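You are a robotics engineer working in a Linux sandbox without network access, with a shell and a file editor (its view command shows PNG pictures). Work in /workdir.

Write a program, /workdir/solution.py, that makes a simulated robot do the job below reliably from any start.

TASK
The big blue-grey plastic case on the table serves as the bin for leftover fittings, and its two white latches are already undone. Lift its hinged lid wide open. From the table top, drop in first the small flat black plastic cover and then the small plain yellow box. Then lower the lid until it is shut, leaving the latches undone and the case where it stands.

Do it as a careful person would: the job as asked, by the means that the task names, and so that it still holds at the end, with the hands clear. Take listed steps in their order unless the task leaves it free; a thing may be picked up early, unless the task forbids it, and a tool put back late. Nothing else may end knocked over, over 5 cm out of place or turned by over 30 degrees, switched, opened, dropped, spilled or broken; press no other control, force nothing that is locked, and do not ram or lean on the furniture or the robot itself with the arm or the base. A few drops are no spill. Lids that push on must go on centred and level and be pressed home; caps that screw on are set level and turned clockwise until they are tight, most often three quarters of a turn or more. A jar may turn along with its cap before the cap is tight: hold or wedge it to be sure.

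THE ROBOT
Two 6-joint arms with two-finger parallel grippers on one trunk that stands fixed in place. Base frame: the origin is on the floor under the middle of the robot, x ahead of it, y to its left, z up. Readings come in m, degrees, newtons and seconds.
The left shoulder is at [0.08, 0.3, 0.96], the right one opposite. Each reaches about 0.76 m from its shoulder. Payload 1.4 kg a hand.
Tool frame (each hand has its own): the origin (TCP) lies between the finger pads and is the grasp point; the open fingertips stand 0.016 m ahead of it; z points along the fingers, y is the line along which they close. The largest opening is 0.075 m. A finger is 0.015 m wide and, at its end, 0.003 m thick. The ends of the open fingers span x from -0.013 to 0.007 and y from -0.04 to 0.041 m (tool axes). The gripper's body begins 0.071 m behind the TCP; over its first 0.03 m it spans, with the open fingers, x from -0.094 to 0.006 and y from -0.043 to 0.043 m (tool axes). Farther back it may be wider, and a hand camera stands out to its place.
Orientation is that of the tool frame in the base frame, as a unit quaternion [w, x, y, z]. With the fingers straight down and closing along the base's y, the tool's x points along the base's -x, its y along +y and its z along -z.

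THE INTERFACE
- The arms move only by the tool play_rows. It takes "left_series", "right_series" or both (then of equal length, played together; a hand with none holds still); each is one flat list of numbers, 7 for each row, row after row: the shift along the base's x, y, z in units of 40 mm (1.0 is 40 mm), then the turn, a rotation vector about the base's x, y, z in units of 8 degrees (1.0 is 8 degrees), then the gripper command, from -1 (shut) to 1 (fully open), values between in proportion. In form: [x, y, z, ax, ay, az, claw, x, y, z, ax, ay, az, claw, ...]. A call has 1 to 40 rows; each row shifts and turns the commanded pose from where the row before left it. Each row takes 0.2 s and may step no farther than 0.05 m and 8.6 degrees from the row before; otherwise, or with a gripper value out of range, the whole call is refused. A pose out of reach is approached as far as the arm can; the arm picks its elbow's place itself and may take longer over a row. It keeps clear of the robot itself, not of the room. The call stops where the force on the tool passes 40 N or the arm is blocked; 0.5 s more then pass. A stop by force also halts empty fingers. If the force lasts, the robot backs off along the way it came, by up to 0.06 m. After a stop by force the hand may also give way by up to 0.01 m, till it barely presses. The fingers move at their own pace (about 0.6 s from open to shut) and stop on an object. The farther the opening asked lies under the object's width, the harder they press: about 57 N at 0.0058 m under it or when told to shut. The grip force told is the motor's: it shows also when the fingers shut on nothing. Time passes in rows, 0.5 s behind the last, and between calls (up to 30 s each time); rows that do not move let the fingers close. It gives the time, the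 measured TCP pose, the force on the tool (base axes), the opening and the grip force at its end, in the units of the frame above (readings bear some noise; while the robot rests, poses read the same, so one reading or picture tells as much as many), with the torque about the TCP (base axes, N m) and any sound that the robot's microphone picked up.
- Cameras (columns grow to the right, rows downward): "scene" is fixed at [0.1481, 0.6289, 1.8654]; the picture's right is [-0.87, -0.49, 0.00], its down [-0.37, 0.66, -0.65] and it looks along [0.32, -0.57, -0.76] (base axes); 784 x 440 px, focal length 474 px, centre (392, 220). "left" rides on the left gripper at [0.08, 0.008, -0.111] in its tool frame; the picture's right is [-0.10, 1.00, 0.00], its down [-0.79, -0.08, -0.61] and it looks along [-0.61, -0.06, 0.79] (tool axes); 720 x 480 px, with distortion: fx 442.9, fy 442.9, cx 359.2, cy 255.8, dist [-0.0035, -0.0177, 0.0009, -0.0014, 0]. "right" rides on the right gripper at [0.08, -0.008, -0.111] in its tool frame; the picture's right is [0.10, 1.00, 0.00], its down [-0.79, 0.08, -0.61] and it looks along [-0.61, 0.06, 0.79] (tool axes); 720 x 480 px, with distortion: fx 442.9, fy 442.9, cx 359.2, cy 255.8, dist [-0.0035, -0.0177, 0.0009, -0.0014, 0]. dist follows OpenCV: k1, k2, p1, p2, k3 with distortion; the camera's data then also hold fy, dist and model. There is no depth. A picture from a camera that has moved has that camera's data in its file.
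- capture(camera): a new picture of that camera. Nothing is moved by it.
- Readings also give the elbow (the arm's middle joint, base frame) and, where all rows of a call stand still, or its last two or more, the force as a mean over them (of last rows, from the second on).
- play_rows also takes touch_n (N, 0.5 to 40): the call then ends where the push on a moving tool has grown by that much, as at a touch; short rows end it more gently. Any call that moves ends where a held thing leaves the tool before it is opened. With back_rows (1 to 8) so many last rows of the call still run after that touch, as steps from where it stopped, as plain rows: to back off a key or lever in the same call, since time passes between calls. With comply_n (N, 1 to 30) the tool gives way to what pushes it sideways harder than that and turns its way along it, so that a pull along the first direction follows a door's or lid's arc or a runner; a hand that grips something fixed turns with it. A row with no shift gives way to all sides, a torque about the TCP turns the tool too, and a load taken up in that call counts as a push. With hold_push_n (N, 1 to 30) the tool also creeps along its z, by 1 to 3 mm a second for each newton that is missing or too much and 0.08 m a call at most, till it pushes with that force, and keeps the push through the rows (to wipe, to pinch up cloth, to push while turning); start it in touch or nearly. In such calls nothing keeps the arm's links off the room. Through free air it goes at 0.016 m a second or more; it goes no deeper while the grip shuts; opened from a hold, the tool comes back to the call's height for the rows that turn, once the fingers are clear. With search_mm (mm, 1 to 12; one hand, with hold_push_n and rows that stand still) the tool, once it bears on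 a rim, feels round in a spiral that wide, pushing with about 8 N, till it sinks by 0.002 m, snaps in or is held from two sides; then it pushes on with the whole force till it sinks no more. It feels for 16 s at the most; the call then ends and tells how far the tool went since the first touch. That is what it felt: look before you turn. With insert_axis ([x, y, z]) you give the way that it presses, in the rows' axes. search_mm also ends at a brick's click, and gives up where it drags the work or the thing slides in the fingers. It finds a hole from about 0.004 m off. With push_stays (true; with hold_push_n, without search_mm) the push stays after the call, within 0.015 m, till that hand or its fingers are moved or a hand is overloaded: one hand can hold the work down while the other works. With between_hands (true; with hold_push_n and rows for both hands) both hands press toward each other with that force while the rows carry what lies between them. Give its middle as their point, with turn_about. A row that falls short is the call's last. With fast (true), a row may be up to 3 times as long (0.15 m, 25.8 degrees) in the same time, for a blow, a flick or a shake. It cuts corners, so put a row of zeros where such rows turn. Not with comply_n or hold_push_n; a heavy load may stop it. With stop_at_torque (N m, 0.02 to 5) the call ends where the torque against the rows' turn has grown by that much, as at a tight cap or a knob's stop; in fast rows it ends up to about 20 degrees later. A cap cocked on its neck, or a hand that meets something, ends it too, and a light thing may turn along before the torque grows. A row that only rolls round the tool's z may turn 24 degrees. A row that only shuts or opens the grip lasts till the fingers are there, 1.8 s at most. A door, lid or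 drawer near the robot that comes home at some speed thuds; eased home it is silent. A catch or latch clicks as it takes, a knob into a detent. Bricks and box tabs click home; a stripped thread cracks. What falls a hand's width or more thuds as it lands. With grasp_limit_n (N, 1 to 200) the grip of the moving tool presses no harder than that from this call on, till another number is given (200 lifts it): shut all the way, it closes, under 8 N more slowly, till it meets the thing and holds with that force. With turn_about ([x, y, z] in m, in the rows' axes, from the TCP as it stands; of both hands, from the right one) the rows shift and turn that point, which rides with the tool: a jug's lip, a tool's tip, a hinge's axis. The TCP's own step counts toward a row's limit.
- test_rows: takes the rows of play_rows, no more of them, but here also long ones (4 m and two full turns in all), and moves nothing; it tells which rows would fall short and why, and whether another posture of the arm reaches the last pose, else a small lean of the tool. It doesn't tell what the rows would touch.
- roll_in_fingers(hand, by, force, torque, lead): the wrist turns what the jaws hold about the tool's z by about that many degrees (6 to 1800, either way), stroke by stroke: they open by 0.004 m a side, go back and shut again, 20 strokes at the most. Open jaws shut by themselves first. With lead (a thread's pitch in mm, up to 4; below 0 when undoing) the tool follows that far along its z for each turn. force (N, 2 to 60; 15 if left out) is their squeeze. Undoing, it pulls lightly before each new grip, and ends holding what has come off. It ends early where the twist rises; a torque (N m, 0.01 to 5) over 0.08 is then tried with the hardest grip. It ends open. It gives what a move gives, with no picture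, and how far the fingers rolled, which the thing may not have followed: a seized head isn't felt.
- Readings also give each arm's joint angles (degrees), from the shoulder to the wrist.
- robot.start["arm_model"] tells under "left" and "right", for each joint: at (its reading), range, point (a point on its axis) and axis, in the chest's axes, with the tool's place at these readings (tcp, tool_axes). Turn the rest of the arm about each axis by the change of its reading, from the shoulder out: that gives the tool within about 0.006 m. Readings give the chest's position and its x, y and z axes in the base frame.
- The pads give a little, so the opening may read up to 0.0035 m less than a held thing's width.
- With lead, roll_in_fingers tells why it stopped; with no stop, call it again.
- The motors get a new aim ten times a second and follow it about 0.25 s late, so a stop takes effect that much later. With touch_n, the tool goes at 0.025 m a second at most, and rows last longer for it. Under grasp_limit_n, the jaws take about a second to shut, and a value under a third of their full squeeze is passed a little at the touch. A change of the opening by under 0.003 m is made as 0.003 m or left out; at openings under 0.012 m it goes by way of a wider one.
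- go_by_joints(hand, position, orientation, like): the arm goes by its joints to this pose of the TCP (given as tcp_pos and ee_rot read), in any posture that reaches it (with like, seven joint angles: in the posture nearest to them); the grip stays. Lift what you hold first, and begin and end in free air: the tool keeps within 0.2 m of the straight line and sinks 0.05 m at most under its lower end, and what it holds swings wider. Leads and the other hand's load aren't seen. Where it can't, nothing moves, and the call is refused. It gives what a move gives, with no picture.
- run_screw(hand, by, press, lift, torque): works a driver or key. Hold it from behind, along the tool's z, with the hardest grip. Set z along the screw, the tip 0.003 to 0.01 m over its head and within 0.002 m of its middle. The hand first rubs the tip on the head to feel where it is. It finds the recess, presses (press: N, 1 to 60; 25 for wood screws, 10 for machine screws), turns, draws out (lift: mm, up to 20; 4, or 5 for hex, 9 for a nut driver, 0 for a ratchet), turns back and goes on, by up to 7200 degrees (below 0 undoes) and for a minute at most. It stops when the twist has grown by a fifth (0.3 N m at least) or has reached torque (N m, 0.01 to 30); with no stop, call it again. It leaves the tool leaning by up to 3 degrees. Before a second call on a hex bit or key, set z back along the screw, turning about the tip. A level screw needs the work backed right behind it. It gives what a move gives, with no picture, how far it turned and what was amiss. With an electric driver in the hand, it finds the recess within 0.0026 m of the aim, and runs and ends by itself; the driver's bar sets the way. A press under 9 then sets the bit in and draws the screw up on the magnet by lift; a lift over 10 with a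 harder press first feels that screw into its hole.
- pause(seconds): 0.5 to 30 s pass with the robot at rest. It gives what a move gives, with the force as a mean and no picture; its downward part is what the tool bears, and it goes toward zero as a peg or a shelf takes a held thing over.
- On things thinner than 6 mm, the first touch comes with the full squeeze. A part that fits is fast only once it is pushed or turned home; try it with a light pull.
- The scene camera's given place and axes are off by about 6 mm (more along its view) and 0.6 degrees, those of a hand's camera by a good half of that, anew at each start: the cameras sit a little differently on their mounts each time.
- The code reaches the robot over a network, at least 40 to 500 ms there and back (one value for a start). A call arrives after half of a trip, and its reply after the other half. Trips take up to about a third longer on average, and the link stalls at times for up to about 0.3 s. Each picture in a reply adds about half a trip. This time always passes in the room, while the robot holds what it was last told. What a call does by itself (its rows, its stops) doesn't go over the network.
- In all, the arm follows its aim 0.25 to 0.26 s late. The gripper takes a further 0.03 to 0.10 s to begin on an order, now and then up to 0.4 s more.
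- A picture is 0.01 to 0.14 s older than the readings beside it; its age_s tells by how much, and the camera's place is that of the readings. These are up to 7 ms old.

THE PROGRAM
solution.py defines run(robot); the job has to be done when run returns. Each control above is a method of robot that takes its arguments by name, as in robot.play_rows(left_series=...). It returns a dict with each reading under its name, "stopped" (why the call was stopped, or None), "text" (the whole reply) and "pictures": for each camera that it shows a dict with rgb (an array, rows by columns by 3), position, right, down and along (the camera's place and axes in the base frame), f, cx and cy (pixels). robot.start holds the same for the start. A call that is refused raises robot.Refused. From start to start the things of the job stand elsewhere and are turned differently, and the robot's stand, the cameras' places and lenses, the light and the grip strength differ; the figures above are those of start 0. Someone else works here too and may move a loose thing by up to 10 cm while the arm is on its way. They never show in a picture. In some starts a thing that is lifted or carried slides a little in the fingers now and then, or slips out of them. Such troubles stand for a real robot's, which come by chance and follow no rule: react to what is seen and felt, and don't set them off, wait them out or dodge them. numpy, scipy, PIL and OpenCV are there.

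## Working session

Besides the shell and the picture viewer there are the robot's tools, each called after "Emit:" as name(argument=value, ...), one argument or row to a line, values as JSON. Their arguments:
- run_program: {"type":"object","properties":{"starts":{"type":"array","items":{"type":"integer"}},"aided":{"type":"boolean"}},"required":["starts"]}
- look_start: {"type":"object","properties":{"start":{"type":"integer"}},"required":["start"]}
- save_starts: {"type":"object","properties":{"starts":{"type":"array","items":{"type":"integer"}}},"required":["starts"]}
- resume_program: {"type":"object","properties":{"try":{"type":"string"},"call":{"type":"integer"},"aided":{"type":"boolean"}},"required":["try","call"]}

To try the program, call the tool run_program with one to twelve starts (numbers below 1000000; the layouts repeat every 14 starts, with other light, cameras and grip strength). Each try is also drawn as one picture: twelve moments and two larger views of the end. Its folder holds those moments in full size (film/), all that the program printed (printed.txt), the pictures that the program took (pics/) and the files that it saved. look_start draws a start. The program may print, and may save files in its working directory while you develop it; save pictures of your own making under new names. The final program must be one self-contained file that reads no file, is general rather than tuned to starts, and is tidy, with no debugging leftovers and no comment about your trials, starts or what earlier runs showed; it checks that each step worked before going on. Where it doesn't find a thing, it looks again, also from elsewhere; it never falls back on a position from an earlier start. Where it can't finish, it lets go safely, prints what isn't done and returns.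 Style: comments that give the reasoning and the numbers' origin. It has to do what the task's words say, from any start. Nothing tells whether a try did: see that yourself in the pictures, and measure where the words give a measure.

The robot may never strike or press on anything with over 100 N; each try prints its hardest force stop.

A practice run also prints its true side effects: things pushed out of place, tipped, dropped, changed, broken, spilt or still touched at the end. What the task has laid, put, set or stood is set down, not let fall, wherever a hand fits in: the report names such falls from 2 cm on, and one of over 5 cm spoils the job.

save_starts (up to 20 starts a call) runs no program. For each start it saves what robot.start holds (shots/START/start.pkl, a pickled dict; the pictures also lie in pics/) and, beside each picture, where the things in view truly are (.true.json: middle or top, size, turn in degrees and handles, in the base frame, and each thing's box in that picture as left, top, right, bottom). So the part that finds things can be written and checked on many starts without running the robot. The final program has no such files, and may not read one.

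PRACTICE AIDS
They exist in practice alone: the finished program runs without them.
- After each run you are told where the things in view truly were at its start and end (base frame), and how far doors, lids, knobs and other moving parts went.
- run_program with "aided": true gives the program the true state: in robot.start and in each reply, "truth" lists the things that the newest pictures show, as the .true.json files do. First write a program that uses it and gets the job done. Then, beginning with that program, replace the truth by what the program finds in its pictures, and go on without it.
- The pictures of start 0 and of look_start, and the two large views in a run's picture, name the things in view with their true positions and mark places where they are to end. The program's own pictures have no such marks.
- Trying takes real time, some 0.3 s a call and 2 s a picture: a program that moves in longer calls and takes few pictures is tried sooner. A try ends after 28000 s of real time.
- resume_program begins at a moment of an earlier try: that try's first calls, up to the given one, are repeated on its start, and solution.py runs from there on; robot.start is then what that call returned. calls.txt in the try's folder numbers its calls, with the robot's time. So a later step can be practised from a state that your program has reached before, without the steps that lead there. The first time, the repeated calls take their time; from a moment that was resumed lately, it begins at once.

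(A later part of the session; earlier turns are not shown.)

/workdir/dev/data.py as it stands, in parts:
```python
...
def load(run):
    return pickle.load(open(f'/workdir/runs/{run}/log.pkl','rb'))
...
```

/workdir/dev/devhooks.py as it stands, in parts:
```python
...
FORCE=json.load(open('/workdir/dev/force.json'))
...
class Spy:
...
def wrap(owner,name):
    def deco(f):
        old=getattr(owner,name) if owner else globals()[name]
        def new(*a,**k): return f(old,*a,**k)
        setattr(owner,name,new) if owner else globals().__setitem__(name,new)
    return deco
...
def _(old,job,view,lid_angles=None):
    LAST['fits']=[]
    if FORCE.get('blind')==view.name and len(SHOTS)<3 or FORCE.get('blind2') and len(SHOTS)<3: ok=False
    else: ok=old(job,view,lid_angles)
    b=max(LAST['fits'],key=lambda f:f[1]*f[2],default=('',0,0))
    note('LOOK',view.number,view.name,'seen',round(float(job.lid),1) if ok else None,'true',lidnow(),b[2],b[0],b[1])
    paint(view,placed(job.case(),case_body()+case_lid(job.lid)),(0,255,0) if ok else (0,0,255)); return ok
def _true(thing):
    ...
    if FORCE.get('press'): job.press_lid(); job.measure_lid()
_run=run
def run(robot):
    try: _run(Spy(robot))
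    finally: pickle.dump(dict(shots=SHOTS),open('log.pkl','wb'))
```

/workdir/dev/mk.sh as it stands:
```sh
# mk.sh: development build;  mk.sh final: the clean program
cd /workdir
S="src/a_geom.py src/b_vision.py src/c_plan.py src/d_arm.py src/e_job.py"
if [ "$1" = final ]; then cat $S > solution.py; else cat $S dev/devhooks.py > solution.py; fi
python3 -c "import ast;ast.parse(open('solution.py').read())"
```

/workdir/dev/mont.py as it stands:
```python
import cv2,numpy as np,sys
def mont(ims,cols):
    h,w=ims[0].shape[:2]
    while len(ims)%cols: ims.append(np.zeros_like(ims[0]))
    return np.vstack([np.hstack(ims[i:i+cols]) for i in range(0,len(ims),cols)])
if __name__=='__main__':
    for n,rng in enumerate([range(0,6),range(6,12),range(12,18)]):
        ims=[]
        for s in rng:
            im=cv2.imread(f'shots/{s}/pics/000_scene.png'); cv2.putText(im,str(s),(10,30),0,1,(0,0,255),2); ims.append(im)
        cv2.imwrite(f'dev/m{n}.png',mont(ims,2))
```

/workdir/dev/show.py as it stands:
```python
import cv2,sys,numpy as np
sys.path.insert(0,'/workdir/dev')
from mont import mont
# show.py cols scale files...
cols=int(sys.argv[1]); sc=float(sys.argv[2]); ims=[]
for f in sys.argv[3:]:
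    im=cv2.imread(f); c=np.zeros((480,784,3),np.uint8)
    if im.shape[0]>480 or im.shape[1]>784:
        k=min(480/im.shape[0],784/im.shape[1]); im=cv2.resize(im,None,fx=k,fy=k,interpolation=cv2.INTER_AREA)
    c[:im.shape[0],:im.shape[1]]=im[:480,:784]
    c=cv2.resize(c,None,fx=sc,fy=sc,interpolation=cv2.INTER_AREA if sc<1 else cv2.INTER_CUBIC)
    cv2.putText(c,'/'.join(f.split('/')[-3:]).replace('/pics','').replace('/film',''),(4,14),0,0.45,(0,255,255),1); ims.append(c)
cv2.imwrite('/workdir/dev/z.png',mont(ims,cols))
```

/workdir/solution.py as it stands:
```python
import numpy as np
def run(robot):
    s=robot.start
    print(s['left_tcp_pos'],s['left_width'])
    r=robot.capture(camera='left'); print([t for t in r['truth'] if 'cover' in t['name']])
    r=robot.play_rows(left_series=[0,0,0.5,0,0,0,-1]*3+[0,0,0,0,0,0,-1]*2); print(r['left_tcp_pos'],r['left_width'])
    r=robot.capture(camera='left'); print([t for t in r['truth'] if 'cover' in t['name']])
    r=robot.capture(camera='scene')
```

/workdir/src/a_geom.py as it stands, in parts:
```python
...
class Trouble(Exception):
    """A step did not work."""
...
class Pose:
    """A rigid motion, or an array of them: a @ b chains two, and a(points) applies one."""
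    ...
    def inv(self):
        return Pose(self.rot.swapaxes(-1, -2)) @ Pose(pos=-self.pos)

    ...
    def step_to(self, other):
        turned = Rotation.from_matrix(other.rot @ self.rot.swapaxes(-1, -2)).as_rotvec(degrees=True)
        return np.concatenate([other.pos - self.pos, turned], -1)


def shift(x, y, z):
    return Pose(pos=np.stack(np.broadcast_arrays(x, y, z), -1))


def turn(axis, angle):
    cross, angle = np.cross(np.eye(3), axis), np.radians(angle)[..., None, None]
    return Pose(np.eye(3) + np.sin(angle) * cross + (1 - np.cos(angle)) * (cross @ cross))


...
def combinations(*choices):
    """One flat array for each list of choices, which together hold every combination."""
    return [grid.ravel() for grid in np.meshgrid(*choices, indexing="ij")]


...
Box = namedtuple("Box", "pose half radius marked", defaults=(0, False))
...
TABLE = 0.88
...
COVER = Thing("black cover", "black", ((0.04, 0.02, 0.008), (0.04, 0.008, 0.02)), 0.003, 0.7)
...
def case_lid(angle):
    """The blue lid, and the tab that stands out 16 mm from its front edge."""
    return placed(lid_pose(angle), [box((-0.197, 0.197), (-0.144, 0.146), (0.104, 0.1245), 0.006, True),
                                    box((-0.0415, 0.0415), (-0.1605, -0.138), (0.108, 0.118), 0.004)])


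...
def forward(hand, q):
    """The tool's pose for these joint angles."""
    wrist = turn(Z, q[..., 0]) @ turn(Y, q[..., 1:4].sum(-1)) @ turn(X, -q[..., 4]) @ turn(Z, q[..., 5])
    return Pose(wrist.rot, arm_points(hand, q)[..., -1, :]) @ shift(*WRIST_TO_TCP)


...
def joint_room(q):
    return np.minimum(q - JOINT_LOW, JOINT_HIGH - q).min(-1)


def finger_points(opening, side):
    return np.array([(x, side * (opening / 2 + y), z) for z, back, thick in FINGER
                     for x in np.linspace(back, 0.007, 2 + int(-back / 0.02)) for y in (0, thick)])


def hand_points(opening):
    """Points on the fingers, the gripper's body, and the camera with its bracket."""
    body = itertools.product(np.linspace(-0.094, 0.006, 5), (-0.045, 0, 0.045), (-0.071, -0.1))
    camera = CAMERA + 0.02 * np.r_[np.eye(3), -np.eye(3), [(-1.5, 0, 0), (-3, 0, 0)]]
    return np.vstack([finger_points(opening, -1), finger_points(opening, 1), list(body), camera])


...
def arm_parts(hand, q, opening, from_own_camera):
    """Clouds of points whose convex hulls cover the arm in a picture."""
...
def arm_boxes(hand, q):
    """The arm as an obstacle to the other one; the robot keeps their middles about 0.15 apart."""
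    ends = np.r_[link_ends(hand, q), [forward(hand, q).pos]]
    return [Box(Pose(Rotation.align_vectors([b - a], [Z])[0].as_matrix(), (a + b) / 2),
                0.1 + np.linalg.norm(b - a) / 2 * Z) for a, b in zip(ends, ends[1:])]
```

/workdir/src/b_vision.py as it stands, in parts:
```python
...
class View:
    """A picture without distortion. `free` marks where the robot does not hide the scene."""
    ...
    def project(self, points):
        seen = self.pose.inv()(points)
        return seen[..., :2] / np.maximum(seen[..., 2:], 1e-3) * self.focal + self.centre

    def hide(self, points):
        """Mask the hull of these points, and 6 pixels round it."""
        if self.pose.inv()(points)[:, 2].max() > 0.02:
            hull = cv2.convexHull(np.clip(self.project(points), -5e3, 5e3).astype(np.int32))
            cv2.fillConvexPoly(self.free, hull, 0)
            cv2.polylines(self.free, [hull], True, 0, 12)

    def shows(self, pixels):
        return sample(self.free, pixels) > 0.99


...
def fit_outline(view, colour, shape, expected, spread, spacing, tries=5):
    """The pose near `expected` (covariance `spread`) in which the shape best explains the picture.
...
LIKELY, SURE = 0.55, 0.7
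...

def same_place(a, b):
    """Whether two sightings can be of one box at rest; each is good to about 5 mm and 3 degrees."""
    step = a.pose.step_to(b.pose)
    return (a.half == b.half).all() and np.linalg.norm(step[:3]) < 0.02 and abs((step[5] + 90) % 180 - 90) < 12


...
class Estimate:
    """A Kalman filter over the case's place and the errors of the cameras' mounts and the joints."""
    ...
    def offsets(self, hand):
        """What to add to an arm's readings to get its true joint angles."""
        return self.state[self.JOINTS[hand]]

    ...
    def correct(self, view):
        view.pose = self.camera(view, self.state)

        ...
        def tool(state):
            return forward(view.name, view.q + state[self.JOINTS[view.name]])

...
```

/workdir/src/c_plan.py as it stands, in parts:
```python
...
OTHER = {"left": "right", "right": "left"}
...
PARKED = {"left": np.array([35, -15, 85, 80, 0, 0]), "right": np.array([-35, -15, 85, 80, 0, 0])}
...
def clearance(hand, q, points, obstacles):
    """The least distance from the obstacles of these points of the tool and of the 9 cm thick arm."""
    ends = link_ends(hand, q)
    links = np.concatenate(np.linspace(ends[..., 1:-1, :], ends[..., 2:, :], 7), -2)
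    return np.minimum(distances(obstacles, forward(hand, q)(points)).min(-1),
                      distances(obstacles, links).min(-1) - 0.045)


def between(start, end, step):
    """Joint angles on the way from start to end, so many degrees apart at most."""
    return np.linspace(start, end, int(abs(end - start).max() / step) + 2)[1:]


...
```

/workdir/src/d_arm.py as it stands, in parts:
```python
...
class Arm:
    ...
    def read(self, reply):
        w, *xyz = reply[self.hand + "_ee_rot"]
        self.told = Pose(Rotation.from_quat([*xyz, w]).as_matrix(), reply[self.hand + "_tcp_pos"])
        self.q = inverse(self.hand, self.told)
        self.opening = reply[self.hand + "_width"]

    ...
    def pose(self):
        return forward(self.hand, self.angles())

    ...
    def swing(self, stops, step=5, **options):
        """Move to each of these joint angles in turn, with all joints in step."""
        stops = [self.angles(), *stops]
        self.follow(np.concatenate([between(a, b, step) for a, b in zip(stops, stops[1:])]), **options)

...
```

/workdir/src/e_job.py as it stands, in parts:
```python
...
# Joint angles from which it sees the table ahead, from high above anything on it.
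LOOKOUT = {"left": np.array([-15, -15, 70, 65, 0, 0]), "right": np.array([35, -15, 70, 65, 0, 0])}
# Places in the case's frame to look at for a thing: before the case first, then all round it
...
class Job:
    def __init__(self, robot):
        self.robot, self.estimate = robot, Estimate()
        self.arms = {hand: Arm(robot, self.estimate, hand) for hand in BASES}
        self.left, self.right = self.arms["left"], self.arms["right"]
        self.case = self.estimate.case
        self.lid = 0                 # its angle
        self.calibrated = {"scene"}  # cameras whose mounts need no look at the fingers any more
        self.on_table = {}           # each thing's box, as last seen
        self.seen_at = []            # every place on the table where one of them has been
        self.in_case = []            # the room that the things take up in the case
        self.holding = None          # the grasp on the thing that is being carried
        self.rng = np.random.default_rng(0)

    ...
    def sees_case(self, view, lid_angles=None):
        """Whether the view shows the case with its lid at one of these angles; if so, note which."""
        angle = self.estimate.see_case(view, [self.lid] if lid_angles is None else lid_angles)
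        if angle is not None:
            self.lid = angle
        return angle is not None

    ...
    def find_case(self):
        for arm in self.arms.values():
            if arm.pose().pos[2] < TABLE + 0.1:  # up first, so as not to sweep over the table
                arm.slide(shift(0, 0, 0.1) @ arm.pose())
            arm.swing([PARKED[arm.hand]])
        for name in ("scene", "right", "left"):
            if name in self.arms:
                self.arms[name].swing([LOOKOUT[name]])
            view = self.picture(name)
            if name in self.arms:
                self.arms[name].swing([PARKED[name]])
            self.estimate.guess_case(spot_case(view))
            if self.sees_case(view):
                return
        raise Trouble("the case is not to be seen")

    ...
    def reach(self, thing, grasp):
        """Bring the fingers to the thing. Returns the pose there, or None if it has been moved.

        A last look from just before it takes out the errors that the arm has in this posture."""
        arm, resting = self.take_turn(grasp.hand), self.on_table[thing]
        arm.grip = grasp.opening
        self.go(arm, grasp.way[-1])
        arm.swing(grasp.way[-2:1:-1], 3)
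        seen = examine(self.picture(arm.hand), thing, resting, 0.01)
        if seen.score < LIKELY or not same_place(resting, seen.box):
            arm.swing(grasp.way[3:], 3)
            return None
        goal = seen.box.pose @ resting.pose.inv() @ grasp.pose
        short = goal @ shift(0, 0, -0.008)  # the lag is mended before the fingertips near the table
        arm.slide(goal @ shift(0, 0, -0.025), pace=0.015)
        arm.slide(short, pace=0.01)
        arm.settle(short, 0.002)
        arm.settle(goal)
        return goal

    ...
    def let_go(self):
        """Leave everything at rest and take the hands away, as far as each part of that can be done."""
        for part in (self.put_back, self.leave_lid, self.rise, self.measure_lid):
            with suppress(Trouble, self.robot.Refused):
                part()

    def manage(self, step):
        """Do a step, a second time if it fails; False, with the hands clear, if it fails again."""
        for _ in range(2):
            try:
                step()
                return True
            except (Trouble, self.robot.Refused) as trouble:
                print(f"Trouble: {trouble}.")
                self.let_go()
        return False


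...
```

Emit:
resume_program(
  try="011_start6",
  call=69,
  aided=true,
)

```text
start 6: the program ran to its end; ended at 164 s after 4 calls; force stops 0; side effects: loose stay cover is still touched; picture: runs/013_start6/film.png
truly, at the start (base frame, m): hinge case lid middle [0.57, 0.159, 0.994], turned to -0.0 degrees (shut 0.0, open 100.0); stay cover middle [0.488, -0.119, 0.888], turned -14.0 degrees; hinge case middle [0.57, 0.16, 0.93], turned -30.0 degrees; bit box middle [0.41, -0.01, 0.919], turned -180.0 degrees; hinge case right latch middle [0.574, -0.053, 0.952], turned to 80.0 degrees (shut 0.0, open 80.0); hinge case left latch middle [0.384, 0.057, 0.952], turned to 80.0 degrees (shut 0.0, open 80.0); socket parts drawer middle [0.524, 0.157, 0.749], slid to 0.0 (shut 0.0, open 0.372); breakers drawer middle [0.524, 0.612, 0.749], slid to 0.0 (shut 0.0, open 0.372); small wall unit middle [0.41, -0.68, 0.725], turned -90.0 degrees
truly, at the end (base frame, m): hinge case lid middle [0.66, 0.315, 1.127], turned to 97.0 degrees (shut 0.0, open 100.0); stay cover middle [0.492, -0.12, 0.941], turned -15.0 degrees; hinge case middle [0.57, 0.16, 0.93], turned -30.0 degrees; bit box middle [0.41, -0.01, 0.919], turned -180.0 degrees; hinge case right latch middle [0.574, -0.052, 0.952], turned to 80.0 degrees (shut 0.0, open 80.0); hinge case left latch middle [0.384, 0.058, 0.952], turned to 80.0 degrees (shut 0.0, open 80.0); hinge plate middle [0.6, 0.031, 0.889], turned -24.0 degrees; cup hinge middle [0.522, 0.085, 0.895], turned -32.0 degrees; hinge plate middle [0.636, 0.095, 0.889], turned -36.0 degrees; cup hinge middle [0.419, 0.146, 0.895], turned -29.0 degrees; cup hinge middle [0.568, 0.164, 0.895], turned -35.0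 degrees; insulating tape middle [0.79, -0.06, 0.889], turned -90.0 degrees; hinge plate middle [0.673, 0.158, 0.889], turned -30.0 degrees; socket parts drawer middle [0.524, 0.157, 0.749], slid to 0.0 (shut 0.0, open 0.372); cup hinge middle [0.464, 0.224, 0.895], turned -28.0 degrees; cup hinge middle [0.612, 0.241, 0.895], turned -24.0 degrees
truly, parts that move: hinge case lid turns from 0 (shut) to 100 (open) degrees: -0 at the start, -0 to 97 on the way, 97 at the end; hinge case right latch turns from 0 (shut) to 80 (open) degrees: 80 at the start, 80 to 80 on the way, 80 at the end; hinge case left latch turns from 0 (shut) to 80 (open) degrees: 80 at the start, 80 to 80 on the way, 80 at the end; socket parts drawer slides from 0 (shut) to 372 (open) mm: 0 at the start, 0 to 0 on the way, 0 at the end; breakers drawer slides from 0 (shut) to 372 (open) mm: 0 at the start, 0 to 0 on the way, 0 at the end
[0.4786, -0.1165, 0.906] 0.0395
[{'name': 'stay cover', 'centre': [0.489, -0.116, 0.888], 'size': [0.08, 0.04, 0.016], 'yaw': -15.0, 'tilt': 0, 'foot_top_z': [0.88, 0.896]}]
[0.4766, -0.1131, 0.9443] 0.0395
[{'name': 'stay cover', 'centre': [0.494, -0.122, 0.947], 'size': [0.08, 0.04, 0.016], 'yaw': -15.0, 'tilt': 2, 'foot_top_z': [0.938, 0.957]}]
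```

Emit:
resume_program(
  try="011_start12",
  call=83,
  aided=true,
)

```text
start 12: the program ran to its end; ended at 201 s after 4 calls; force stops 0; side effects: loose stay cover is still touched; picture: runs/014_start12/film.png
truly, at the start (base frame, m): hinge case lid middle [0.57, 0.159, 0.994], turned to -0.0 degrees (shut 0.0, open 100.0); stay cover middle [0.432, -0.131, 0.888], turned -17.0 degrees; hinge case middle [0.57, 0.16, 0.93], turned -30.0 degrees; bit box middle [0.41, -0.01, 0.919], turned -180.0 degrees; hinge case right latch middle [0.574, -0.053, 0.952], turned to 80.0 degrees (shut 0.0, open 80.0); pipe bender lever middle [0.532, 0.592, 0.945], turned to 0.0 degrees (shut 0.0, open 100.0); hinge case left latch middle [0.384, 0.057, 0.952], turned to 80.0 degrees (shut 0.0, open 80.0); socket parts drawer middle [0.524, 0.157, 0.749], slid to 0.0 (shut 0.0, open 0.372); last length of the pipe in the bender middle [0.58, 0.574, 0.92], turned to 0.0 degrees (shut 0.0, open 30.0); breakers drawer middle [0.524, 0.612, 0.749], slid to 0.0 (shut 0.0, open 0.372); fourth length of the pipe in the bender middle [0.58, 0.658, 0.92], turned to 0.0 degrees (shut 0.0, open 23.0); small wall unit middle [0.41, -0.68, 0.725], turned -90.0 degrees; pipe bender roller middle [0.556, 0.71, 0.92], turned to 0.0 degrees (shut 0.0, open 360.0); second length of the pipe in the bender middle [0.58, 0.705, 0.92], turned to 0.0 degrees (shut 0.0, open 23.0)
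truly, at the end (base frame, m): hinge case lid middle [0.659, 0.314, 1.127], turned to 96.6 degrees (shut 0.0, open 100.0); stay cover middle [0.492, -0.092, 0.948], turned -19.0 degrees; hinge case middle [0.57, 0.16, 0.93], turned -30.0 degrees; bit box middle [0.41, -0.01, 0.919], turned -180.0 degrees; hinge case right latch middle [0.574, -0.052, 0.952], turned to 80.0 degrees (shut 0.0, open 80.0); hinge case left latch middle [0.384, 0.058, 0.952], turned to 80.0 degrees (shut 0.0, open 80.0); hinge plate middle [0.6, 0.031, 0.889], turned -24.0 degrees; cup hinge middle [0.522, 0.085, 0.895], turned -32.0 degrees; cup hinge middle [0.419, 0.146, 0.895], turned -29.0 degrees; hinge plate middle [0.636, 0.095, 0.889], turned -36.0 degrees; cup hinge middle [0.568, 0.164, 0.895], turned -35.0 degrees; cup hinge middle [0.464, 0.224, 0.895], turned -28.0 degrees; hinge plate middle [0.673, 0.158, 0.889], turned -30.0 degrees; insulating tape middle [0.79, -0.06, 0.889], turned -90.0 degrees; cup hinge middle [0.612, 0.241, 0.895], turned -24.0 degrees; cup hinge middle [0.509, 0.302, 0.895], turned -36.0 degrees
truly, parts that move: hinge case lid turns from 0 (shut) to 100 (open) degrees: -0 at the start, -0 to 96.6 on the way, 96.6 at the end; hinge case right latch turns from 0 (shut) to 80 (open) degrees: 80 at the start, 80 to 80 on the way, 80 at the end; pipe bender lever turns from 0 (shut) to 100 (open) degrees: 0 at the start, 0 to 0 on the way, 0 at the end; hinge case left latch turns from 0 (shut) to 80 (open) degrees: 80 at the start, 80 to 80 on the way, 80 at the end; socket parts drawer slides from 0 (shut) to 372 (open) mm: 0 at the start, 0 to 0 on the way, 0 at the end; last length of the pipe in the bender turns from 0 (shut) to 30 (open) degrees: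 0 at the start, 0 to 0 on the way, 0 at the end; breakers drawer slides from 0 (shut) to 372 (open) mm: 0 at the start, 0 to 0 on the way, 0 at the end; fourth length of the pipe in the bender turns from 0 (shut) to 23 (open) degrees: 0 at the start, 0 to 0 on the way, 0 at the end
[0.4713, -0.0903, 0.911] 0.0396
[{'name': 'stay cover', 'centre': [0.492, -0.093, 0.888], 'size': [0.08, 0.04, 0.016], 'yaw': -19.0, 'tilt': 0, 'foot_top_z': [0.88, 0.896]}]
[0.4711, -0.0883, 0.9696] 0.0396
[{'name': 'stay cover', 'centre': [0.492, -0.092, 0.948], 'size': [0.08, 0.04, 0.016], 'yaw': -19.0, 'tilt': 1, 'foot_top_z': [0.939, 0.956]}]
```

```bash
cd /workdir && ls runs/013_start6/pics runs/014_start12/pics && python3 dev/show.py 2 1 $(ls runs/013_start6/pics/*_left.png | tail -2) $(ls runs/014_start12/pics/*_left.png | tail -2)
```

```text
runs/013_start6/pics:
092_left.json
092_left.png
095_left.json
095_left.png
096_scene.json
096_scene.png

runs/014_start12/pics:
110_left.json
110_left.png
112_left.json
112_left.png
113_scene.json
113_scene.png
```

View /workdir/dev/z.png

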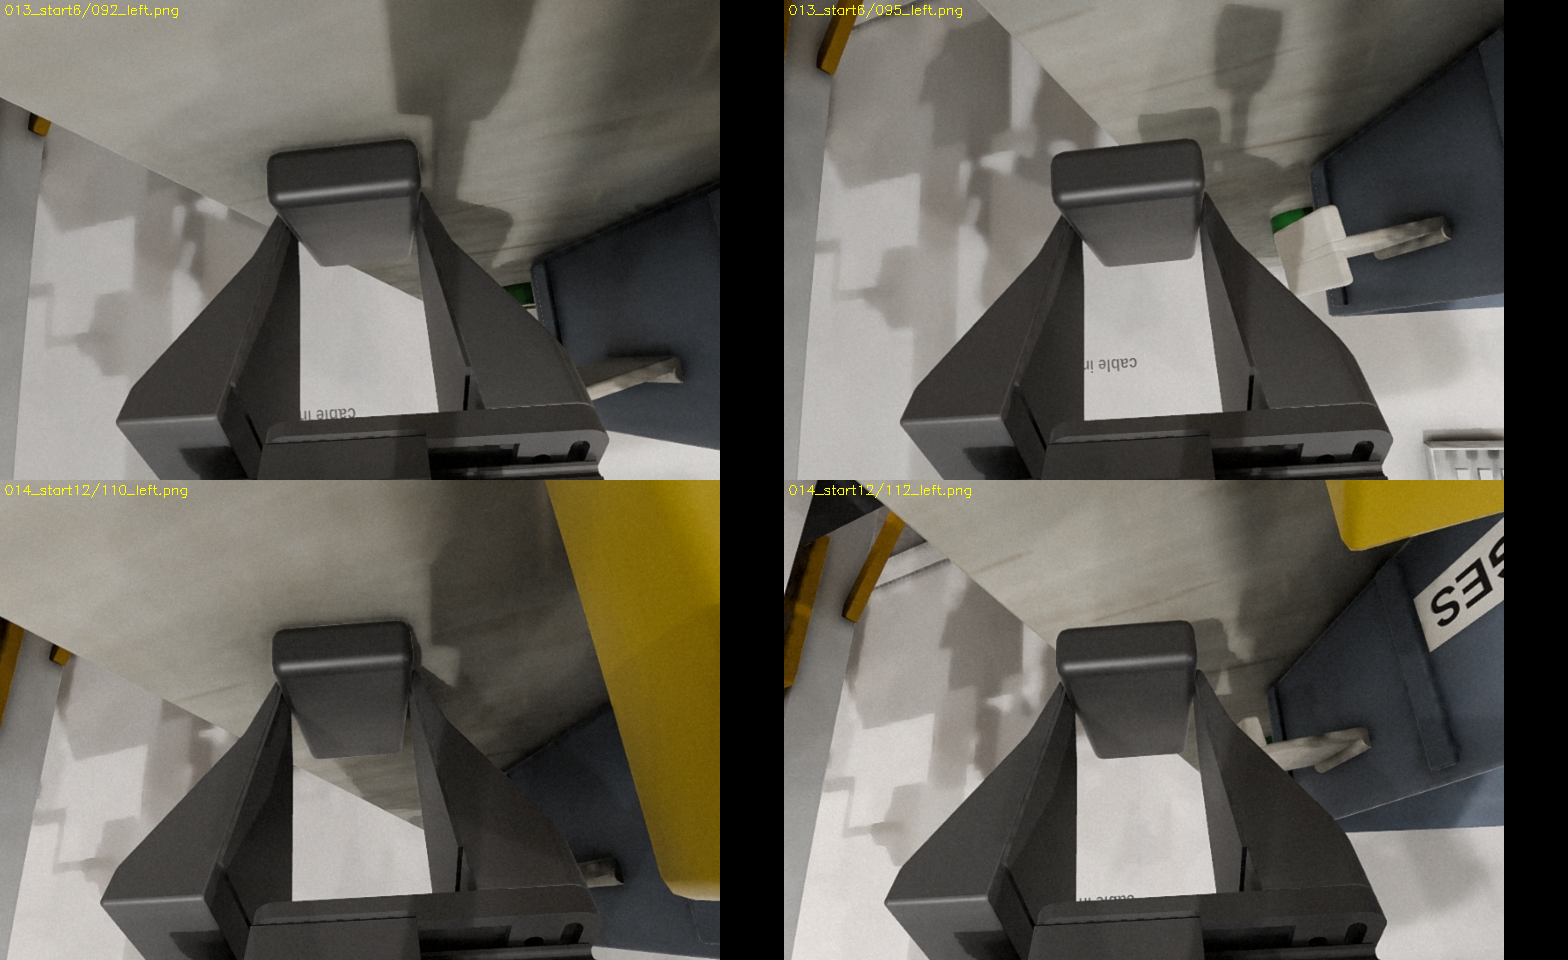

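```bash
cd /workdir && bash dev/mk.sh final && cat > dev/t_depth.py <<'E'
import sys,json,pickle
sys.path.insert(0,'/workdir')
from solution import *
np.set_printoptions(precision=1,suppress=True)
for run,s,n,f in (('013_start6',6,13,'095_left'),('014_start12',12,16,'112_left')):
    d=pickle.load(open(f'/workdir/runs/011_start{s}/log.pkl','rb'))['shots'][n-1]
    j=json.load(open(f'/workdir/runs/{run}/pics/{f}.json'))
    pic=dict(d['pic']); pic['rgb']=cv2.imread(f'/workdir/runs/{run}/pics/{f}.png')[...,::-1]
    # the camera is fixed on the tool: reuse the pre-grasp pose and work in the tool's frame
    v=View(pic,'left',d['q']); e=Estimate(); e.state=d['state']; e.correct(v)
    q=d['q']+e.offsets('left'); tool=forward('left',q)
    for part in arm_parts('left',q,0.0395,True): v.hide(part)
    pre=dict(d['pic']); pre['rgb']=cv2.imdecode(pre['rgb'],1)
    t=d['truth']['stay cover']
    half=np.array(COVER.rests[0]); b=Box(Pose(pos=tool((0,0,0.012)))@turn(Z,t['yaw']),half,0.003,True)
    shape=partial(outline,[b._replace(pose=Pose())])
    fit=fit_outline(v,'black',shape,b.pose,np.diag([.008,.008,.008,3,3,6])**2,0.002)
    pts=fit.pose.inv()(tool(np.r_[finger_points(0.0395,1),finger_points(0.0395,-1)]))
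    print(s,fit.matches,round(fit.share,2),'tilt',b.pose.step_to(fit.pose)[3:],'lowest fingertip over cover bottom',(pts[:,2].min()+0.008)*1e3, pts[pts[:,2].argmin()]*1e3)
E
python3 dev/t_depth.py
```

```text
6 53 1.0 tilt [-1.8 -2.1 -1.6] lowest fingertip over cover bottom 2.131701928739231 [ -8.7 -22.9  -5.9]
12 57 0.98 tilt [-1.7 -0.7 -1.3] lowest fingertip over cover bottom 5.606544574292431 [-18.8 -21.5  -2.4]
```

```bash
cd /workdir && python3 - <<'E'
import re
def sub(f,a,b):
    s=open(f).read(); assert s.count(a)==1,(f,a,s.count(a)); open(f,'w').write(s.replace(a,b))
sub('src/b_vision.py','''def same_place(a, b):
    """Whether two sightings can be of one box at rest; each is good to about 5 mm and 3 degrees."""
    step = a.pose.step_to(b.pose)
    return (a.half == b.half).all() and np.linalg.norm(step[:3]) < 0.02 and abs((step[5] + 90) % 180 - 90) < 12
''','''def same_place(a, b, within=0.02):
    """Whether two sightings can be of one box at rest; each is good to about 5 mm and 3 degrees."""
    x, y, *_, yaw = a.pose.step_to(b.pose)
    return (a.half == b.half).all() and np.hypot(x, y) < within and abs((yaw + 90) % 180 - 90) < 12
''')
sub('src/e_job.py','''        A last look from just before it takes out the errors that the arm has in this posture."""
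''','''        A last look from just before it takes out the errors that the arm has in this posture.
        A larger shift means that it has been moved, unless it is found again where it was."""
''')
sub('src/e_job.py','''        if seen.score < LIKELY or not same_place(resting, seen.box):
            arm.swing(grasp.way[3:], 3)
            return None
''','''        unmoved = self.missed is not None and same_place(self.missed, resting)
        if seen.score < LIKELY or not same_place(resting, seen.box, 0.04 if unmoved else 0.02):
            self.missed = resting
            arm.swing(grasp.way[3:], 3)
            return None
''')
sub('src/e_job.py','''        self.in_case = []  ''','''        self.missed = None           # the last of those boxes that a hand did not find there
        self.in_case = []  ''')
sub('src/e_job.py','''        self.lid = 0                 # its angle
''','''        self.lid = None              # its angle, once the case is found
''')
sub('src/e_job.py','''            if self.sees_case(view):
                return
        raise Trouble("the case is not to be seen")''','''            if self.sees_case(view, [0]):
                return
        raise Trouble("the case is not to be seen")''')
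sub('src/e_job.py','''                print(f"Trouble: {trouble}.")
                self.let_go()
''','''                print(f"Trouble: {trouble}.")
                if self.lid is not None:  # else the hands have not been near anything yet
                    self.let_go()
''')
sub('dev/devhooks.py',"case_lid(job.lid))","case_lid(job.lid or 0))")
E
grep -n "self.on_table = \|self.seen_at = \|self.missed = None" src/e_job.py; echo '{"blind2":true,"press":true,"fail_carry":true}' > dev/force.json; bash dev/mk.sh
```

```text
49:        self.on_table = {}           # each thing's box, as last seen
50:        self.seen_at = []            # every place on the table where one of them has been
51:        self.missed = None           # the last of those boxes that a hand did not find there
```

```bash
cd /workdir && python3 - <<'E'
s=open('src/e_job.py').read().split('\n')
i=[k for k,l in enumerate(s) if 'self.seen_at = []' in l][0]
s[i],s[i+1]=s[i+1],s[i]
s[i+1]="        self.seen_at = []            # every place on the table where a thing has been"
open('src/e_job.py','w').write('\n'.join(s))
E
sed -n 42,56p src/e_job.py; bash dev/mk.sh
```

```text
    def __init__(self, robot):
        self.robot, self.estimate = robot, Estimate()
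        self.arms = {hand: Arm(robot, self.estimate, hand) for hand in BASES}
        self.left, self.right = self.arms["left"], self.arms["right"]
        self.case = self.estimate.case
        self.lid = None              # its angle, once the case is found
        self.calibrated = {"scene"}  # cameras whose mounts need no look at the fingers any more
        self.on_table = {}           # each thing's box, as last seen
        self.missed = None           # the last of those boxes that a hand did not find there
        self.seen_at = []            # every place on the table where a thing has been
        self.in_case = []            # the room that the things take up in the case
        self.holding = None          # the grasp on the thing that is being carried
        self.rng = np.random.default_rng(0)

    # ---- seeing
```

Emit:
run_program(
  starts=[2,5,10],
  aided=true,
)

```text
start 2: the program ran to its end; ended at 48 s after 22 calls; force stops 0; side effects: none; picture: runs/015_start2/film.png
truly, at the start (base frame, m): hinge case lid middle [0.57, 0.159, 0.994], turned to -0.0 degrees (shut 0.0, open 100.0); stay cover middle [0.396, -0.116, 0.888], turned 12.0 degrees; hinge case middle [0.57, 0.16, 0.93], turned -30.0 degrees; bit box middle [0.41, -0.01, 0.919], turned -180.0 degrees; hinge case right latch middle [0.574, -0.053, 0.952], turned to 80.0 degrees (shut 0.0, open 80.0); pipe bender lever middle [0.532, 0.592, 0.945], turned to 0.0 degrees (shut 0.0, open 100.0); hinge case left latch middle [0.384, 0.057, 0.952], turned to 80.0 degrees (shut 0.0, open 80.0); socket parts drawer middle [0.524, 0.157, 0.749], slid to 0.0 (shut 0.0, open 0.372); last length of the pipe in the bender middle [0.58, 0.574, 0.92], turned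 to 0.0 degrees (shut 0.0, open 30.0); breakers drawer middle [0.524, 0.612, 0.749], slid to 0.0 (shut 0.0, open 0.372); small wall unit middle [0.41, -0.68, 0.725], turned -90.0 degrees
truly, at the end (base frame, m): hinge case lid middle [0.57, 0.159, 0.994], turned to -0.0 degrees (shut 0.0, open 100.0); stay cover middle [0.396, -0.116, 0.888], turned 12.0 degrees; hinge case middle [0.57, 0.16, 0.93], turned -30.0 degrees; bit box middle [0.41, -0.01, 0.919], turned -180.0 degrees; pipe bender lever middle [0.532, 0.592, 0.945], turned to 0.0 degrees (shut 0.0, open 100.0); last length of the pipe in the bender middle [0.58, 0.574, 0.92], turned to 0.0 degrees (shut 0.0, open 30.0); hinge case left latch middle [0.384, 0.057, 0.952], turned to 80.0 degrees (shut 0.0, open 80.0); small wall unit middle [0.41, -0.68, 0.725], turned -90.0 degrees
truly, parts that move: hinge case lid turns from 0 (shut) to 100 (open) degrees: -0 at the start, -0 to -0 on the way, -0 at the end; hinge case right latch turns from 0 (shut) to 80 (open) degrees: 80 at the start, 80 to 80 on the way, 80 at the end; pipe bender lever turns from 0 (shut) to 100 (open) degrees: 0 at the start, 0 to 0 on the way, 0 at the end; hinge case left latch turns from 0 (shut) to 80 (open) degrees: 80 at the start, 80 to 80 on the way, 80 at the end; socket parts drawer slides from 0 (shut) to 372 (open) mm: 0 at the start, 0 to 0 on the way, 0 at the end; last length of the pipe in the bender turns from 0 (shut) to 30 (open) degrees: 0 at the start, 0 to 0 on the way, 0 at the end; breakers drawer slides from 0 (shut) to 372 (open) mm: 0 at the start, 0 to 0 on the way, 0 at the end; fourth length of the pipe in the bender turns from 0 (shut) to 23 (open) degrees: 0 at the start, 0 to 0 on the way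, 0 at the end
Trouble: the right arm cannot reach where it has to.
Trouble: the right arm cannot reach where it has to.
Not done: open the lid; put in the black cover; put in the yellow box; shut the lid

start 5: the program ran to its end; ended at 45 s after 22 calls; force stops 0; side effects: none; picture: runs/015_start5/film.png
truly, at the start (base frame, m): hinge case lid middle [0.57, 0.109, 0.994], turned to -0.0 degrees (shut 0.0, open 100.0); stay cover middle [0.553, -0.163, 0.888], turned -30.0 degrees; hinge case middle [0.57, 0.11, 0.93], turned -30.0 degrees; bit box middle [0.41, -0.06, 0.919], turned -180.0 degrees; hinge case right latch middle [0.574, -0.103, 0.952], turned to 80.0 degrees (shut 0.0, open 80.0); hinge case left latch middle [0.384, 0.007, 0.952], turned to 80.0 degrees (shut 0.0, open 80.0); socket parts drawer middle [0.524, 0.107, 0.749], slid to 0.0 (shut 0.0, open 0.372); pipe bender lever middle [0.532, 0.542, 0.945], turned to 0.0 degrees (shut 0.0, open 100.0); last length of the pipe in the bender middle [0.58, 0.524, 0.92], turned to 0.0 degrees (shut 0.0, open 30.0); breakers drawer middle [0.524, 0.562, 0.749], slid to 0.0 (shut 0.0, open 0.372); insulating tape middle [0.79, -0.11, 0.889], turned -90.0 degrees; pipe bender roller middle [0.556, 0.66, 0.92], turned to 0.0 degrees (shut 0.0, open 360.0)
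truly, at the end (base frame, m): hinge case lid middle [0.57, 0.109, 0.994], turned to -0.0 degrees (shut 0.0, open 100.0); stay cover middle [0.553, -0.163, 0.888], turned -30.0 degrees; hinge case middle [0.57, 0.11, 0.93], turned -30.0 degrees; bit box middle [0.41, -0.06, 0.919], turned -180.0 degrees; pipe bender lever middle [0.532, 0.542, 0.945], turned to 0.0 degrees (shut 0.0, open 100.0); last length of the pipe in the bender middle [0.58, 0.524, 0.92], turned to 0.0 degrees (shut 0.0, open 30.0); pipe bender roller middle [0.556, 0.66, 0.92], turned to 0.0 degrees (shut 0.0, open 360.0); breakers drawer middle [0.524, 0.562, 0.749], slid to 0.0 (shut 0.0, open 0.372)
truly, parts that move: hinge case lid turns from 0 (shut) to 100 (open) degrees: -0 at the start, -0 to -0 on the way, -0 at the end; hinge case right latch turns from 0 (shut) to 80 (open) degrees: 80 at the start, 80 to 80 on the way, 80 at the end; hinge case left latch turns from 0 (shut) to 80 (open) degrees: 80 at the start, 80 to 80 on the way, 80 at the end; socket parts drawer slides from 0 (shut) to 372 (open) mm: 0 at the start, 0 to 0 on the way, 0 at the end; pipe bender lever turns from 0 (shut) to 100 (open) degrees: 0 at the start, 0 to 0 on the way, 0 at the end; last length of the pipe in the bender turns from 0 (shut) to 30 (open) degrees: 0 at the start, 0 to 0 on the way, 0 at the end; breakers drawer slides from 0 (shut) to 372 (open) mm: 0 at the start, 0 to 0 on the way, 0 at the end; pipe bender roller turns from 0 (shut) to 360 (open) degrees: 0 at the start, 0 to 0 on the way, 0 at the end
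Trouble: the right arm cannot reach where it has to.
Trouble: the right arm cannot reach where it has to.
Not done: open the lid; put in the black cover; put in the yellow box; shut the lid

start 10: the program ran to its end; ended at 42 s after 22 calls; force stops 0; side effects: none; picture: runs/015_start10/film.png
truly, at the start (base frame, m): hinge case lid middle [0.57, 0.209, 0.994], turned to -0.0 degrees (shut 0.0, open 100.0); stay cover middle [0.481, -0.072, 0.888], turned 144.0 degrees; hinge case middle [0.57, 0.21, 0.93], turned -30.0 degrees; bit box middle [0.41, 0.04, 0.919], turned -180.0 degrees; hinge case left latch middle [0.384, 0.107, 0.952], turned to 80.0 degrees (shut 0.0, open 80.0); socket parts drawer middle [0.524, 0.207, 0.749], slid to 0.0 (shut 0.0, open 0.372); hinge case right latch middle [0.574, -0.003, 0.952], turned to 80.0 degrees (shut 0.0, open 80.0); pipe bender lever middle [0.532, 0.642, 0.945], turned to 0.0 degrees (shut 0.0, open 100.0); small wall unit middle [0.41, -0.63, 0.725], turned -90.0 degrees; last length of the pipe in the bender middle [0.58, 0.624, 0.92], turned to 0.0 degrees (shut 0.0, open 30.0); breakers drawer middle [0.524, 0.662, 0.749], slid to 0.0 (shut 0.0, open 0.372)
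truly, at the end (base frame, m): hinge case lid middle [0.57, 0.209, 0.994], turned to -0.0 degrees (shut 0.0, open 100.0); stay cover middle [0.481, -0.072, 0.888], turned 144.0 degrees; hinge case middle [0.57, 0.21, 0.93], turned -30.0 degrees; bit box middle [0.41, 0.04, 0.919], turned -180.0 degrees; pipe bender lever middle [0.532, 0.642, 0.945], turned to 0.0 degrees (shut 0.0, open 100.0); last length of the pipe in the bender middle [0.58, 0.624, 0.92], turned to 0.0 degrees (shut 0.0, open 30.0); hinge case left latch middle [0.384, 0.107, 0.952], turned to 80.0 degrees (shut 0.0, open 80.0); small wall unit middle [0.41, -0.63, 0.725], turned -90.0 degrees; pipe bender roller middle [0.556, 0.76, 0.92], turned to 0.0 degrees (shut 0.0, open 360.0)
truly, parts that move: hinge case lid turns from 0 (shut) to 100 (open) degrees: -0 at the start, -0 to -0 on the way, -0 at the end; hinge case left latch turns from 0 (shut) to 80 (open) degrees: 80 at the start, 80 to 80 on the way, 80 at the end; socket parts drawer slides from 0 (shut) to 372 (open) mm: 0 at the start, 0 to 0 on the way, 0 at the end; hinge case right latch turns from 0 (shut) to 80 (open) degrees: 80 at the start, 80 to 80 on the way, 80 at the end; pipe bender lever turns from 0 (shut) to 100 (open) degrees: 0 at the start, 0 to 0 on the way, 0 at the end; last length of the pipe in the bender turns from 0 (shut) to 30 (open) degrees: 0 at the start, 0 to 0 on the way, 0 at the end; breakers drawer slides from 0 (shut) to 372 (open) mm: 0 at the start, 0 to 0 on the way, 0 at the end; pipe bender roller turns from 0 (shut) to 360 (open) degrees: 0 at the start, 0 to 0 on the way, 0 at the end
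Trouble: the right arm cannot reach where it has to.
Trouble: the right arm cannot reach where it has to.
Not done: open the lid; put in the black cover; put in the yellow box; shut the lid
```

```bash
cd /workdir && cat runs/015_start*/log.txt | cut -c1-220; python3 dev/show.py 3 0.66 runs/015_start2/v0[1-3].jpg runs/015_start5/v0[1-3].jpg runs/015_start10/v0[1-3].jpg
```

```text
LOOK 1 scene seen None true -0.0 0  0
LOOK 2 right seen None true -0.0 0  0
LOOK 3 left seen 0.0 true -0.0 0.75 blue 45
LET GO ['  File "solution.py", line 915, in follow', '    raise Trouble(f"the {self.hand} arm cannot reach where it has to")', '<run_path>.Trouble: the right arm cannot reach where it has to', '']
LOOK 4 scene seen None true -0.0 0.45 dark blue 36
LET GO ['  File "solution.py", line 915, in follow', '    raise Trouble(f"the {self.hand} arm cannot reach where it has to")', '<run_path>.Trouble: the right arm cannot reach where it has to', '']
LOOK 5 scene seen None true -0.0 0.43 dark blue 39
LOOK 1 scene seen None true -0.0 0  0
LOOK 2 right seen None true -0.0 0  0
LOOK 3 left seen 0.0 true -0.0 0.7 blue 54
LET GO ['  File "solution.py", line 915, in follow', '    raise Trouble(f"the {self.hand} arm cannot reach where it has to")', '<run_path>.Trouble: the right arm cannot reach where it has to', '']
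LOOK 4 scene seen None true -0.0 0.25 blue 26
LET GO ['  File "solution.py", line 915, in follow', '    raise Trouble(f"the {self.hand} arm cannot reach where it has to")', '<run_path>.Trouble: the right arm cannot reach where it has to', '']
LOOK 5 scene seen None true -0.0 0.24 blue 25
LOOK 1 scene seen None true -0.0 0  0
LOOK 2 right seen None true -0.0 0  0
LOOK 3 left seen 0.0 true -0.0 0.7 blue 65
LET GO ['  File "solution.py", line 915, in follow', '    raise Trouble(f"the {self.hand} arm cannot reach where it has to")', '<run_path>.Trouble: the right arm cannot reach where it has to', '']
LOOK 4 scene seen None true -0.0 0.2 blue 12
LET GO ['  File "solution.py", line 915, in follow', '    raise Trouble(f"the {self.hand} arm cannot reach where it has to")', '<run_path>.Trouble: the right arm cannot reach where it has to', '']
LOOK 5 scene seen None true -0.0 0.21 blue 13
```

View /workdir/dev/z.png

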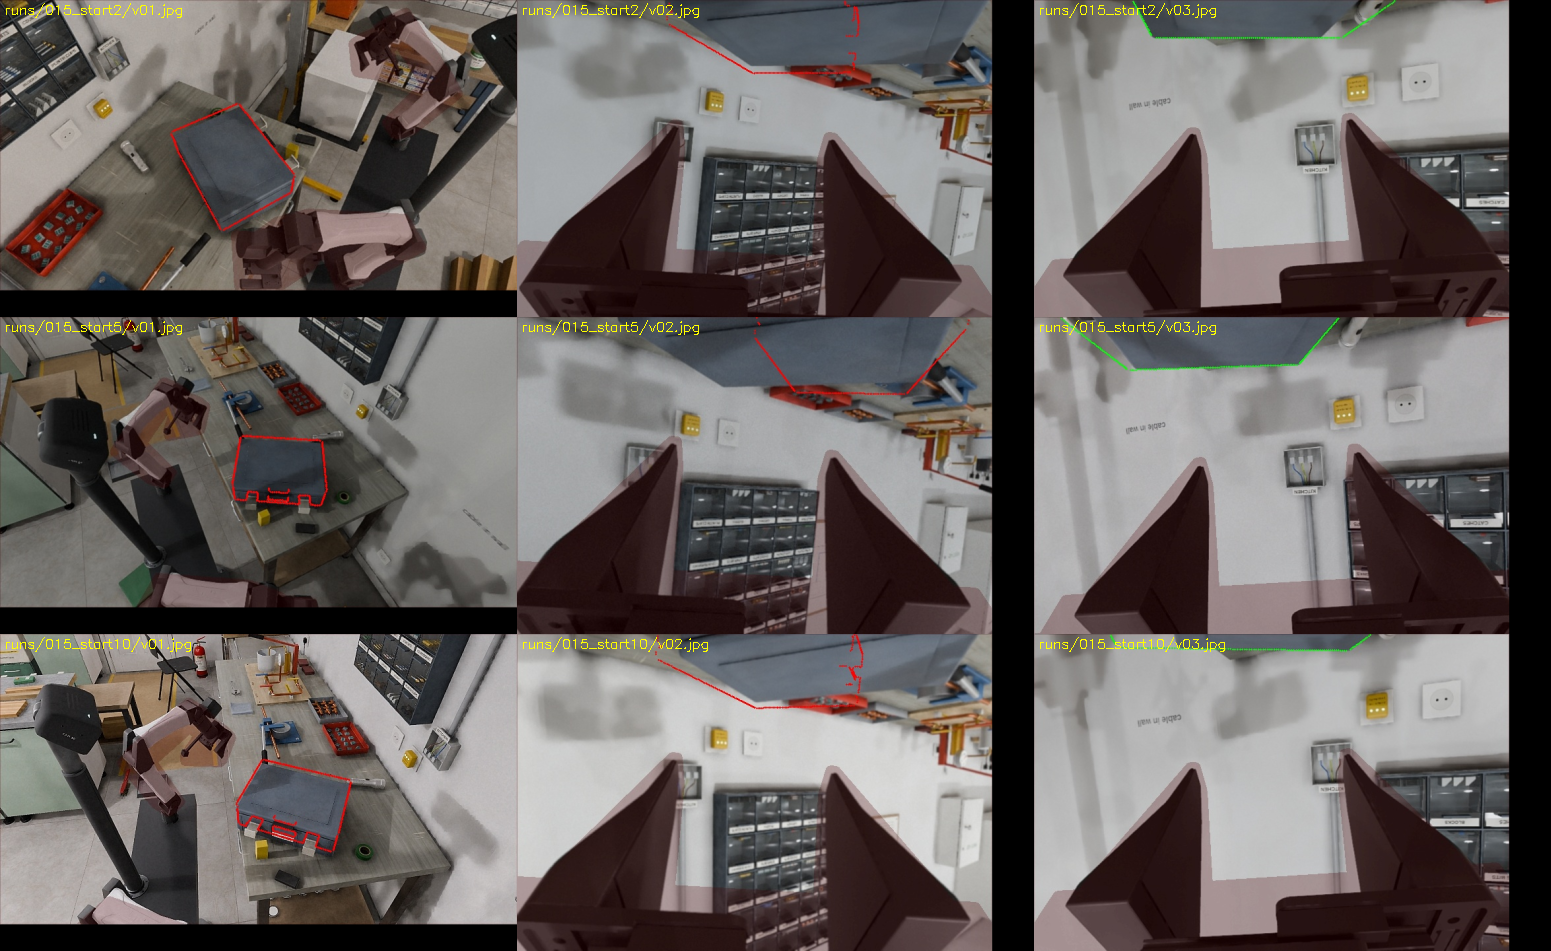

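```bash
cd /workdir && bash dev/mk.sh final && cat > dev/t_lookout.py <<'E'
import sys,json,pickle
sys.path.insert(0,'/workdir')
from solution import *
np.set_printoptions(precision=2,suppress=True)
shots=pickle.load(open('/workdir/runs/015_start2/log.pkl','rb'))['shots']
rng=np.random.default_rng(0)
pts=np.concatenate([(shift(0.57,y,TABLE)@turn(Z,-30))(shift(*combinations(np.linspace(-.22,.22,9),np.linspace(-.17,.17,7),(0,0.12))).pos) for y in (0.09,0.16,0.23)])
for d in shots[1:3]:
    h=d['name']; pic=dict(d['pic']); pic['rgb']=cv2.imdecode(pic['rgb'],1)
    v=View(pic,h,d['q'])
    for part in arm_parts(h,d['q'],0.075,True): v.hide(part)
    mount=forward(h,d['q']).inv()@v.pose
    g=np.stack(combinations(range(-60,70,10),range(-60,25,10),range(30,150,10),range(30,96,10),(-15,0,15),(-90,-45,0,45,90)),-1).astype(float)
    g=g[joint_room(g)>3]
    tool=forward(h,g); g=g[(tool(hand_points(0.075))[...,2].min(-1)>TABLE+0.22)&(tool.pos[:,0]>0.2)&(g[:,1:4].sum(1)>130)&(g[:,1:4].sum(1)<215)]
    res=[]
    for q in g:
        v.pose=forward(h,q)@mount; res.append(v.shows(v.project(pts)).mean())
    res=np.array(res); o=OTHER[h]
    n=0
    for i in (-res+0.0003*(abs(g[:,4])+abs(g[:,5]))).argsort():
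        c=clearance(h,between(PARKED[h],g[i],3),hand_points(.075),arm_boxes(o,PARKED[o])).min()
        if c>0.02:
            print(h,g[i],round(res[i],2),forward(h,g[i]).pos,round(c,3)); n+=1
            if n>9: break
E
time python3 dev/t_lookout.py
```

```text
right [ 30. -20.  70.  90.   0.   0.] 0.94 [ 0.27 -0.18  1.16] 0.312
right [ 20. -30.  80.  90.  15.   0.] 0.94 [ 0.23 -0.19  1.14] 0.313
right [ 20. -20.  70.  90.  15.   0.] 0.94 [ 0.27 -0.18  1.16] 0.323
right [ 30. -10.  60.  90.   0.   0.] 0.92 [ 0.31 -0.16  1.17] 0.316
right [ 20. -20.  80.  80.  15.   0.] 0.92 [ 0.29 -0.17  1.13] 0.325
right [ 40. -20.  70.  90.   0.   0.] 0.92 [ 0.25 -0.14  1.16] 0.27
right [ 40. -10.  60.  90.   0.   0.] 0.92 [ 0.28 -0.11  1.17] 0.264
right [ 30. -20.  70.  90.  15.   0.] 0.92 [ 0.25 -0.14  1.16] 0.286
right [ 10. -30.  80.  90.  15.   0.] 0.92 [ 0.25 -0.22  1.14] 0.341
right [ 30. -30.  80.  90.   0.   0.] 0.91 [ 0.23 -0.2   1.14] 0.31
left [-40. -30.  80.  90.  15. -45.] 0.88 [0.23 0.17 1.14] 0.276
left [-10. -30.  80.  90.   0.   0.] 0.85 [0.26 0.26 1.14] 0.341
left [-20. -30.  80.  90.   0. -45.] 0.84 [0.25 0.2  1.15] 0.295
left [-30. -30.  80.  90.   0. -45.] 0.84 [0.23 0.17 1.15] 0.28
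left [  0. -30.  80.  90. -15.   0.] 0.83 [0.26 0.26 1.14] 0.34
left [-20. -30.  80.  90.  15.   0.] 0.82 [0.26 0.27 1.14] 0.341
left [ 10. -30.  80.  90. -15.   0.] 0.82 [0.26 0.29 1.14] 0.337
left [-10. -30.  80.  90. -15. -45.] 0.84 [0.25 0.19 1.16] 0.301
left [  0. -30.  80.  90.   0.   0.] 0.82 [0.26 0.3  1.14] 0.34
left [ 10. -30.  80.  90. -15.  45.] 0.83 [0.27 0.32 1.14] 0.337
real	0m2.520s
user	0m2.121s
sys	0m0.604s
```

```bash
cd /workdir && python3 - <<'E'
def sub(f,a,b):
    s=open(f).read(); assert s.count(a)==1,(f,a,s.count(a)); open(f,'w').write(s.replace(a,b))
sub('src/e_job.py','LOOKOUT = {"left": np.array([-15, -15, 70, 65, 0, 0]), "right": np.array([35, -15, 70, 65, 0, 0])}','LOOKOUT = {"left": np.array([-15, -30, 82, 93, 0, 0]), "right": np.array([30, -20, 72, 93, 0, 0])}')
sub('dev/devhooks.py','_run=run\n','''@wrap(Job,'open_lid')
def _(old,job):
    if FORCE.get('only_find'): raise SystemExit
    old(job)
_run=run
''')
sub('dev/devhooks.py','    try: _run(Spy(robot))\n','    try: _run(Spy(robot))\n    except SystemExit: pass\n')
E
echo '{"blind2":true,"only_find":true}' > dev/force.json; bash dev/mk.sh
```

```text
(no output)
```

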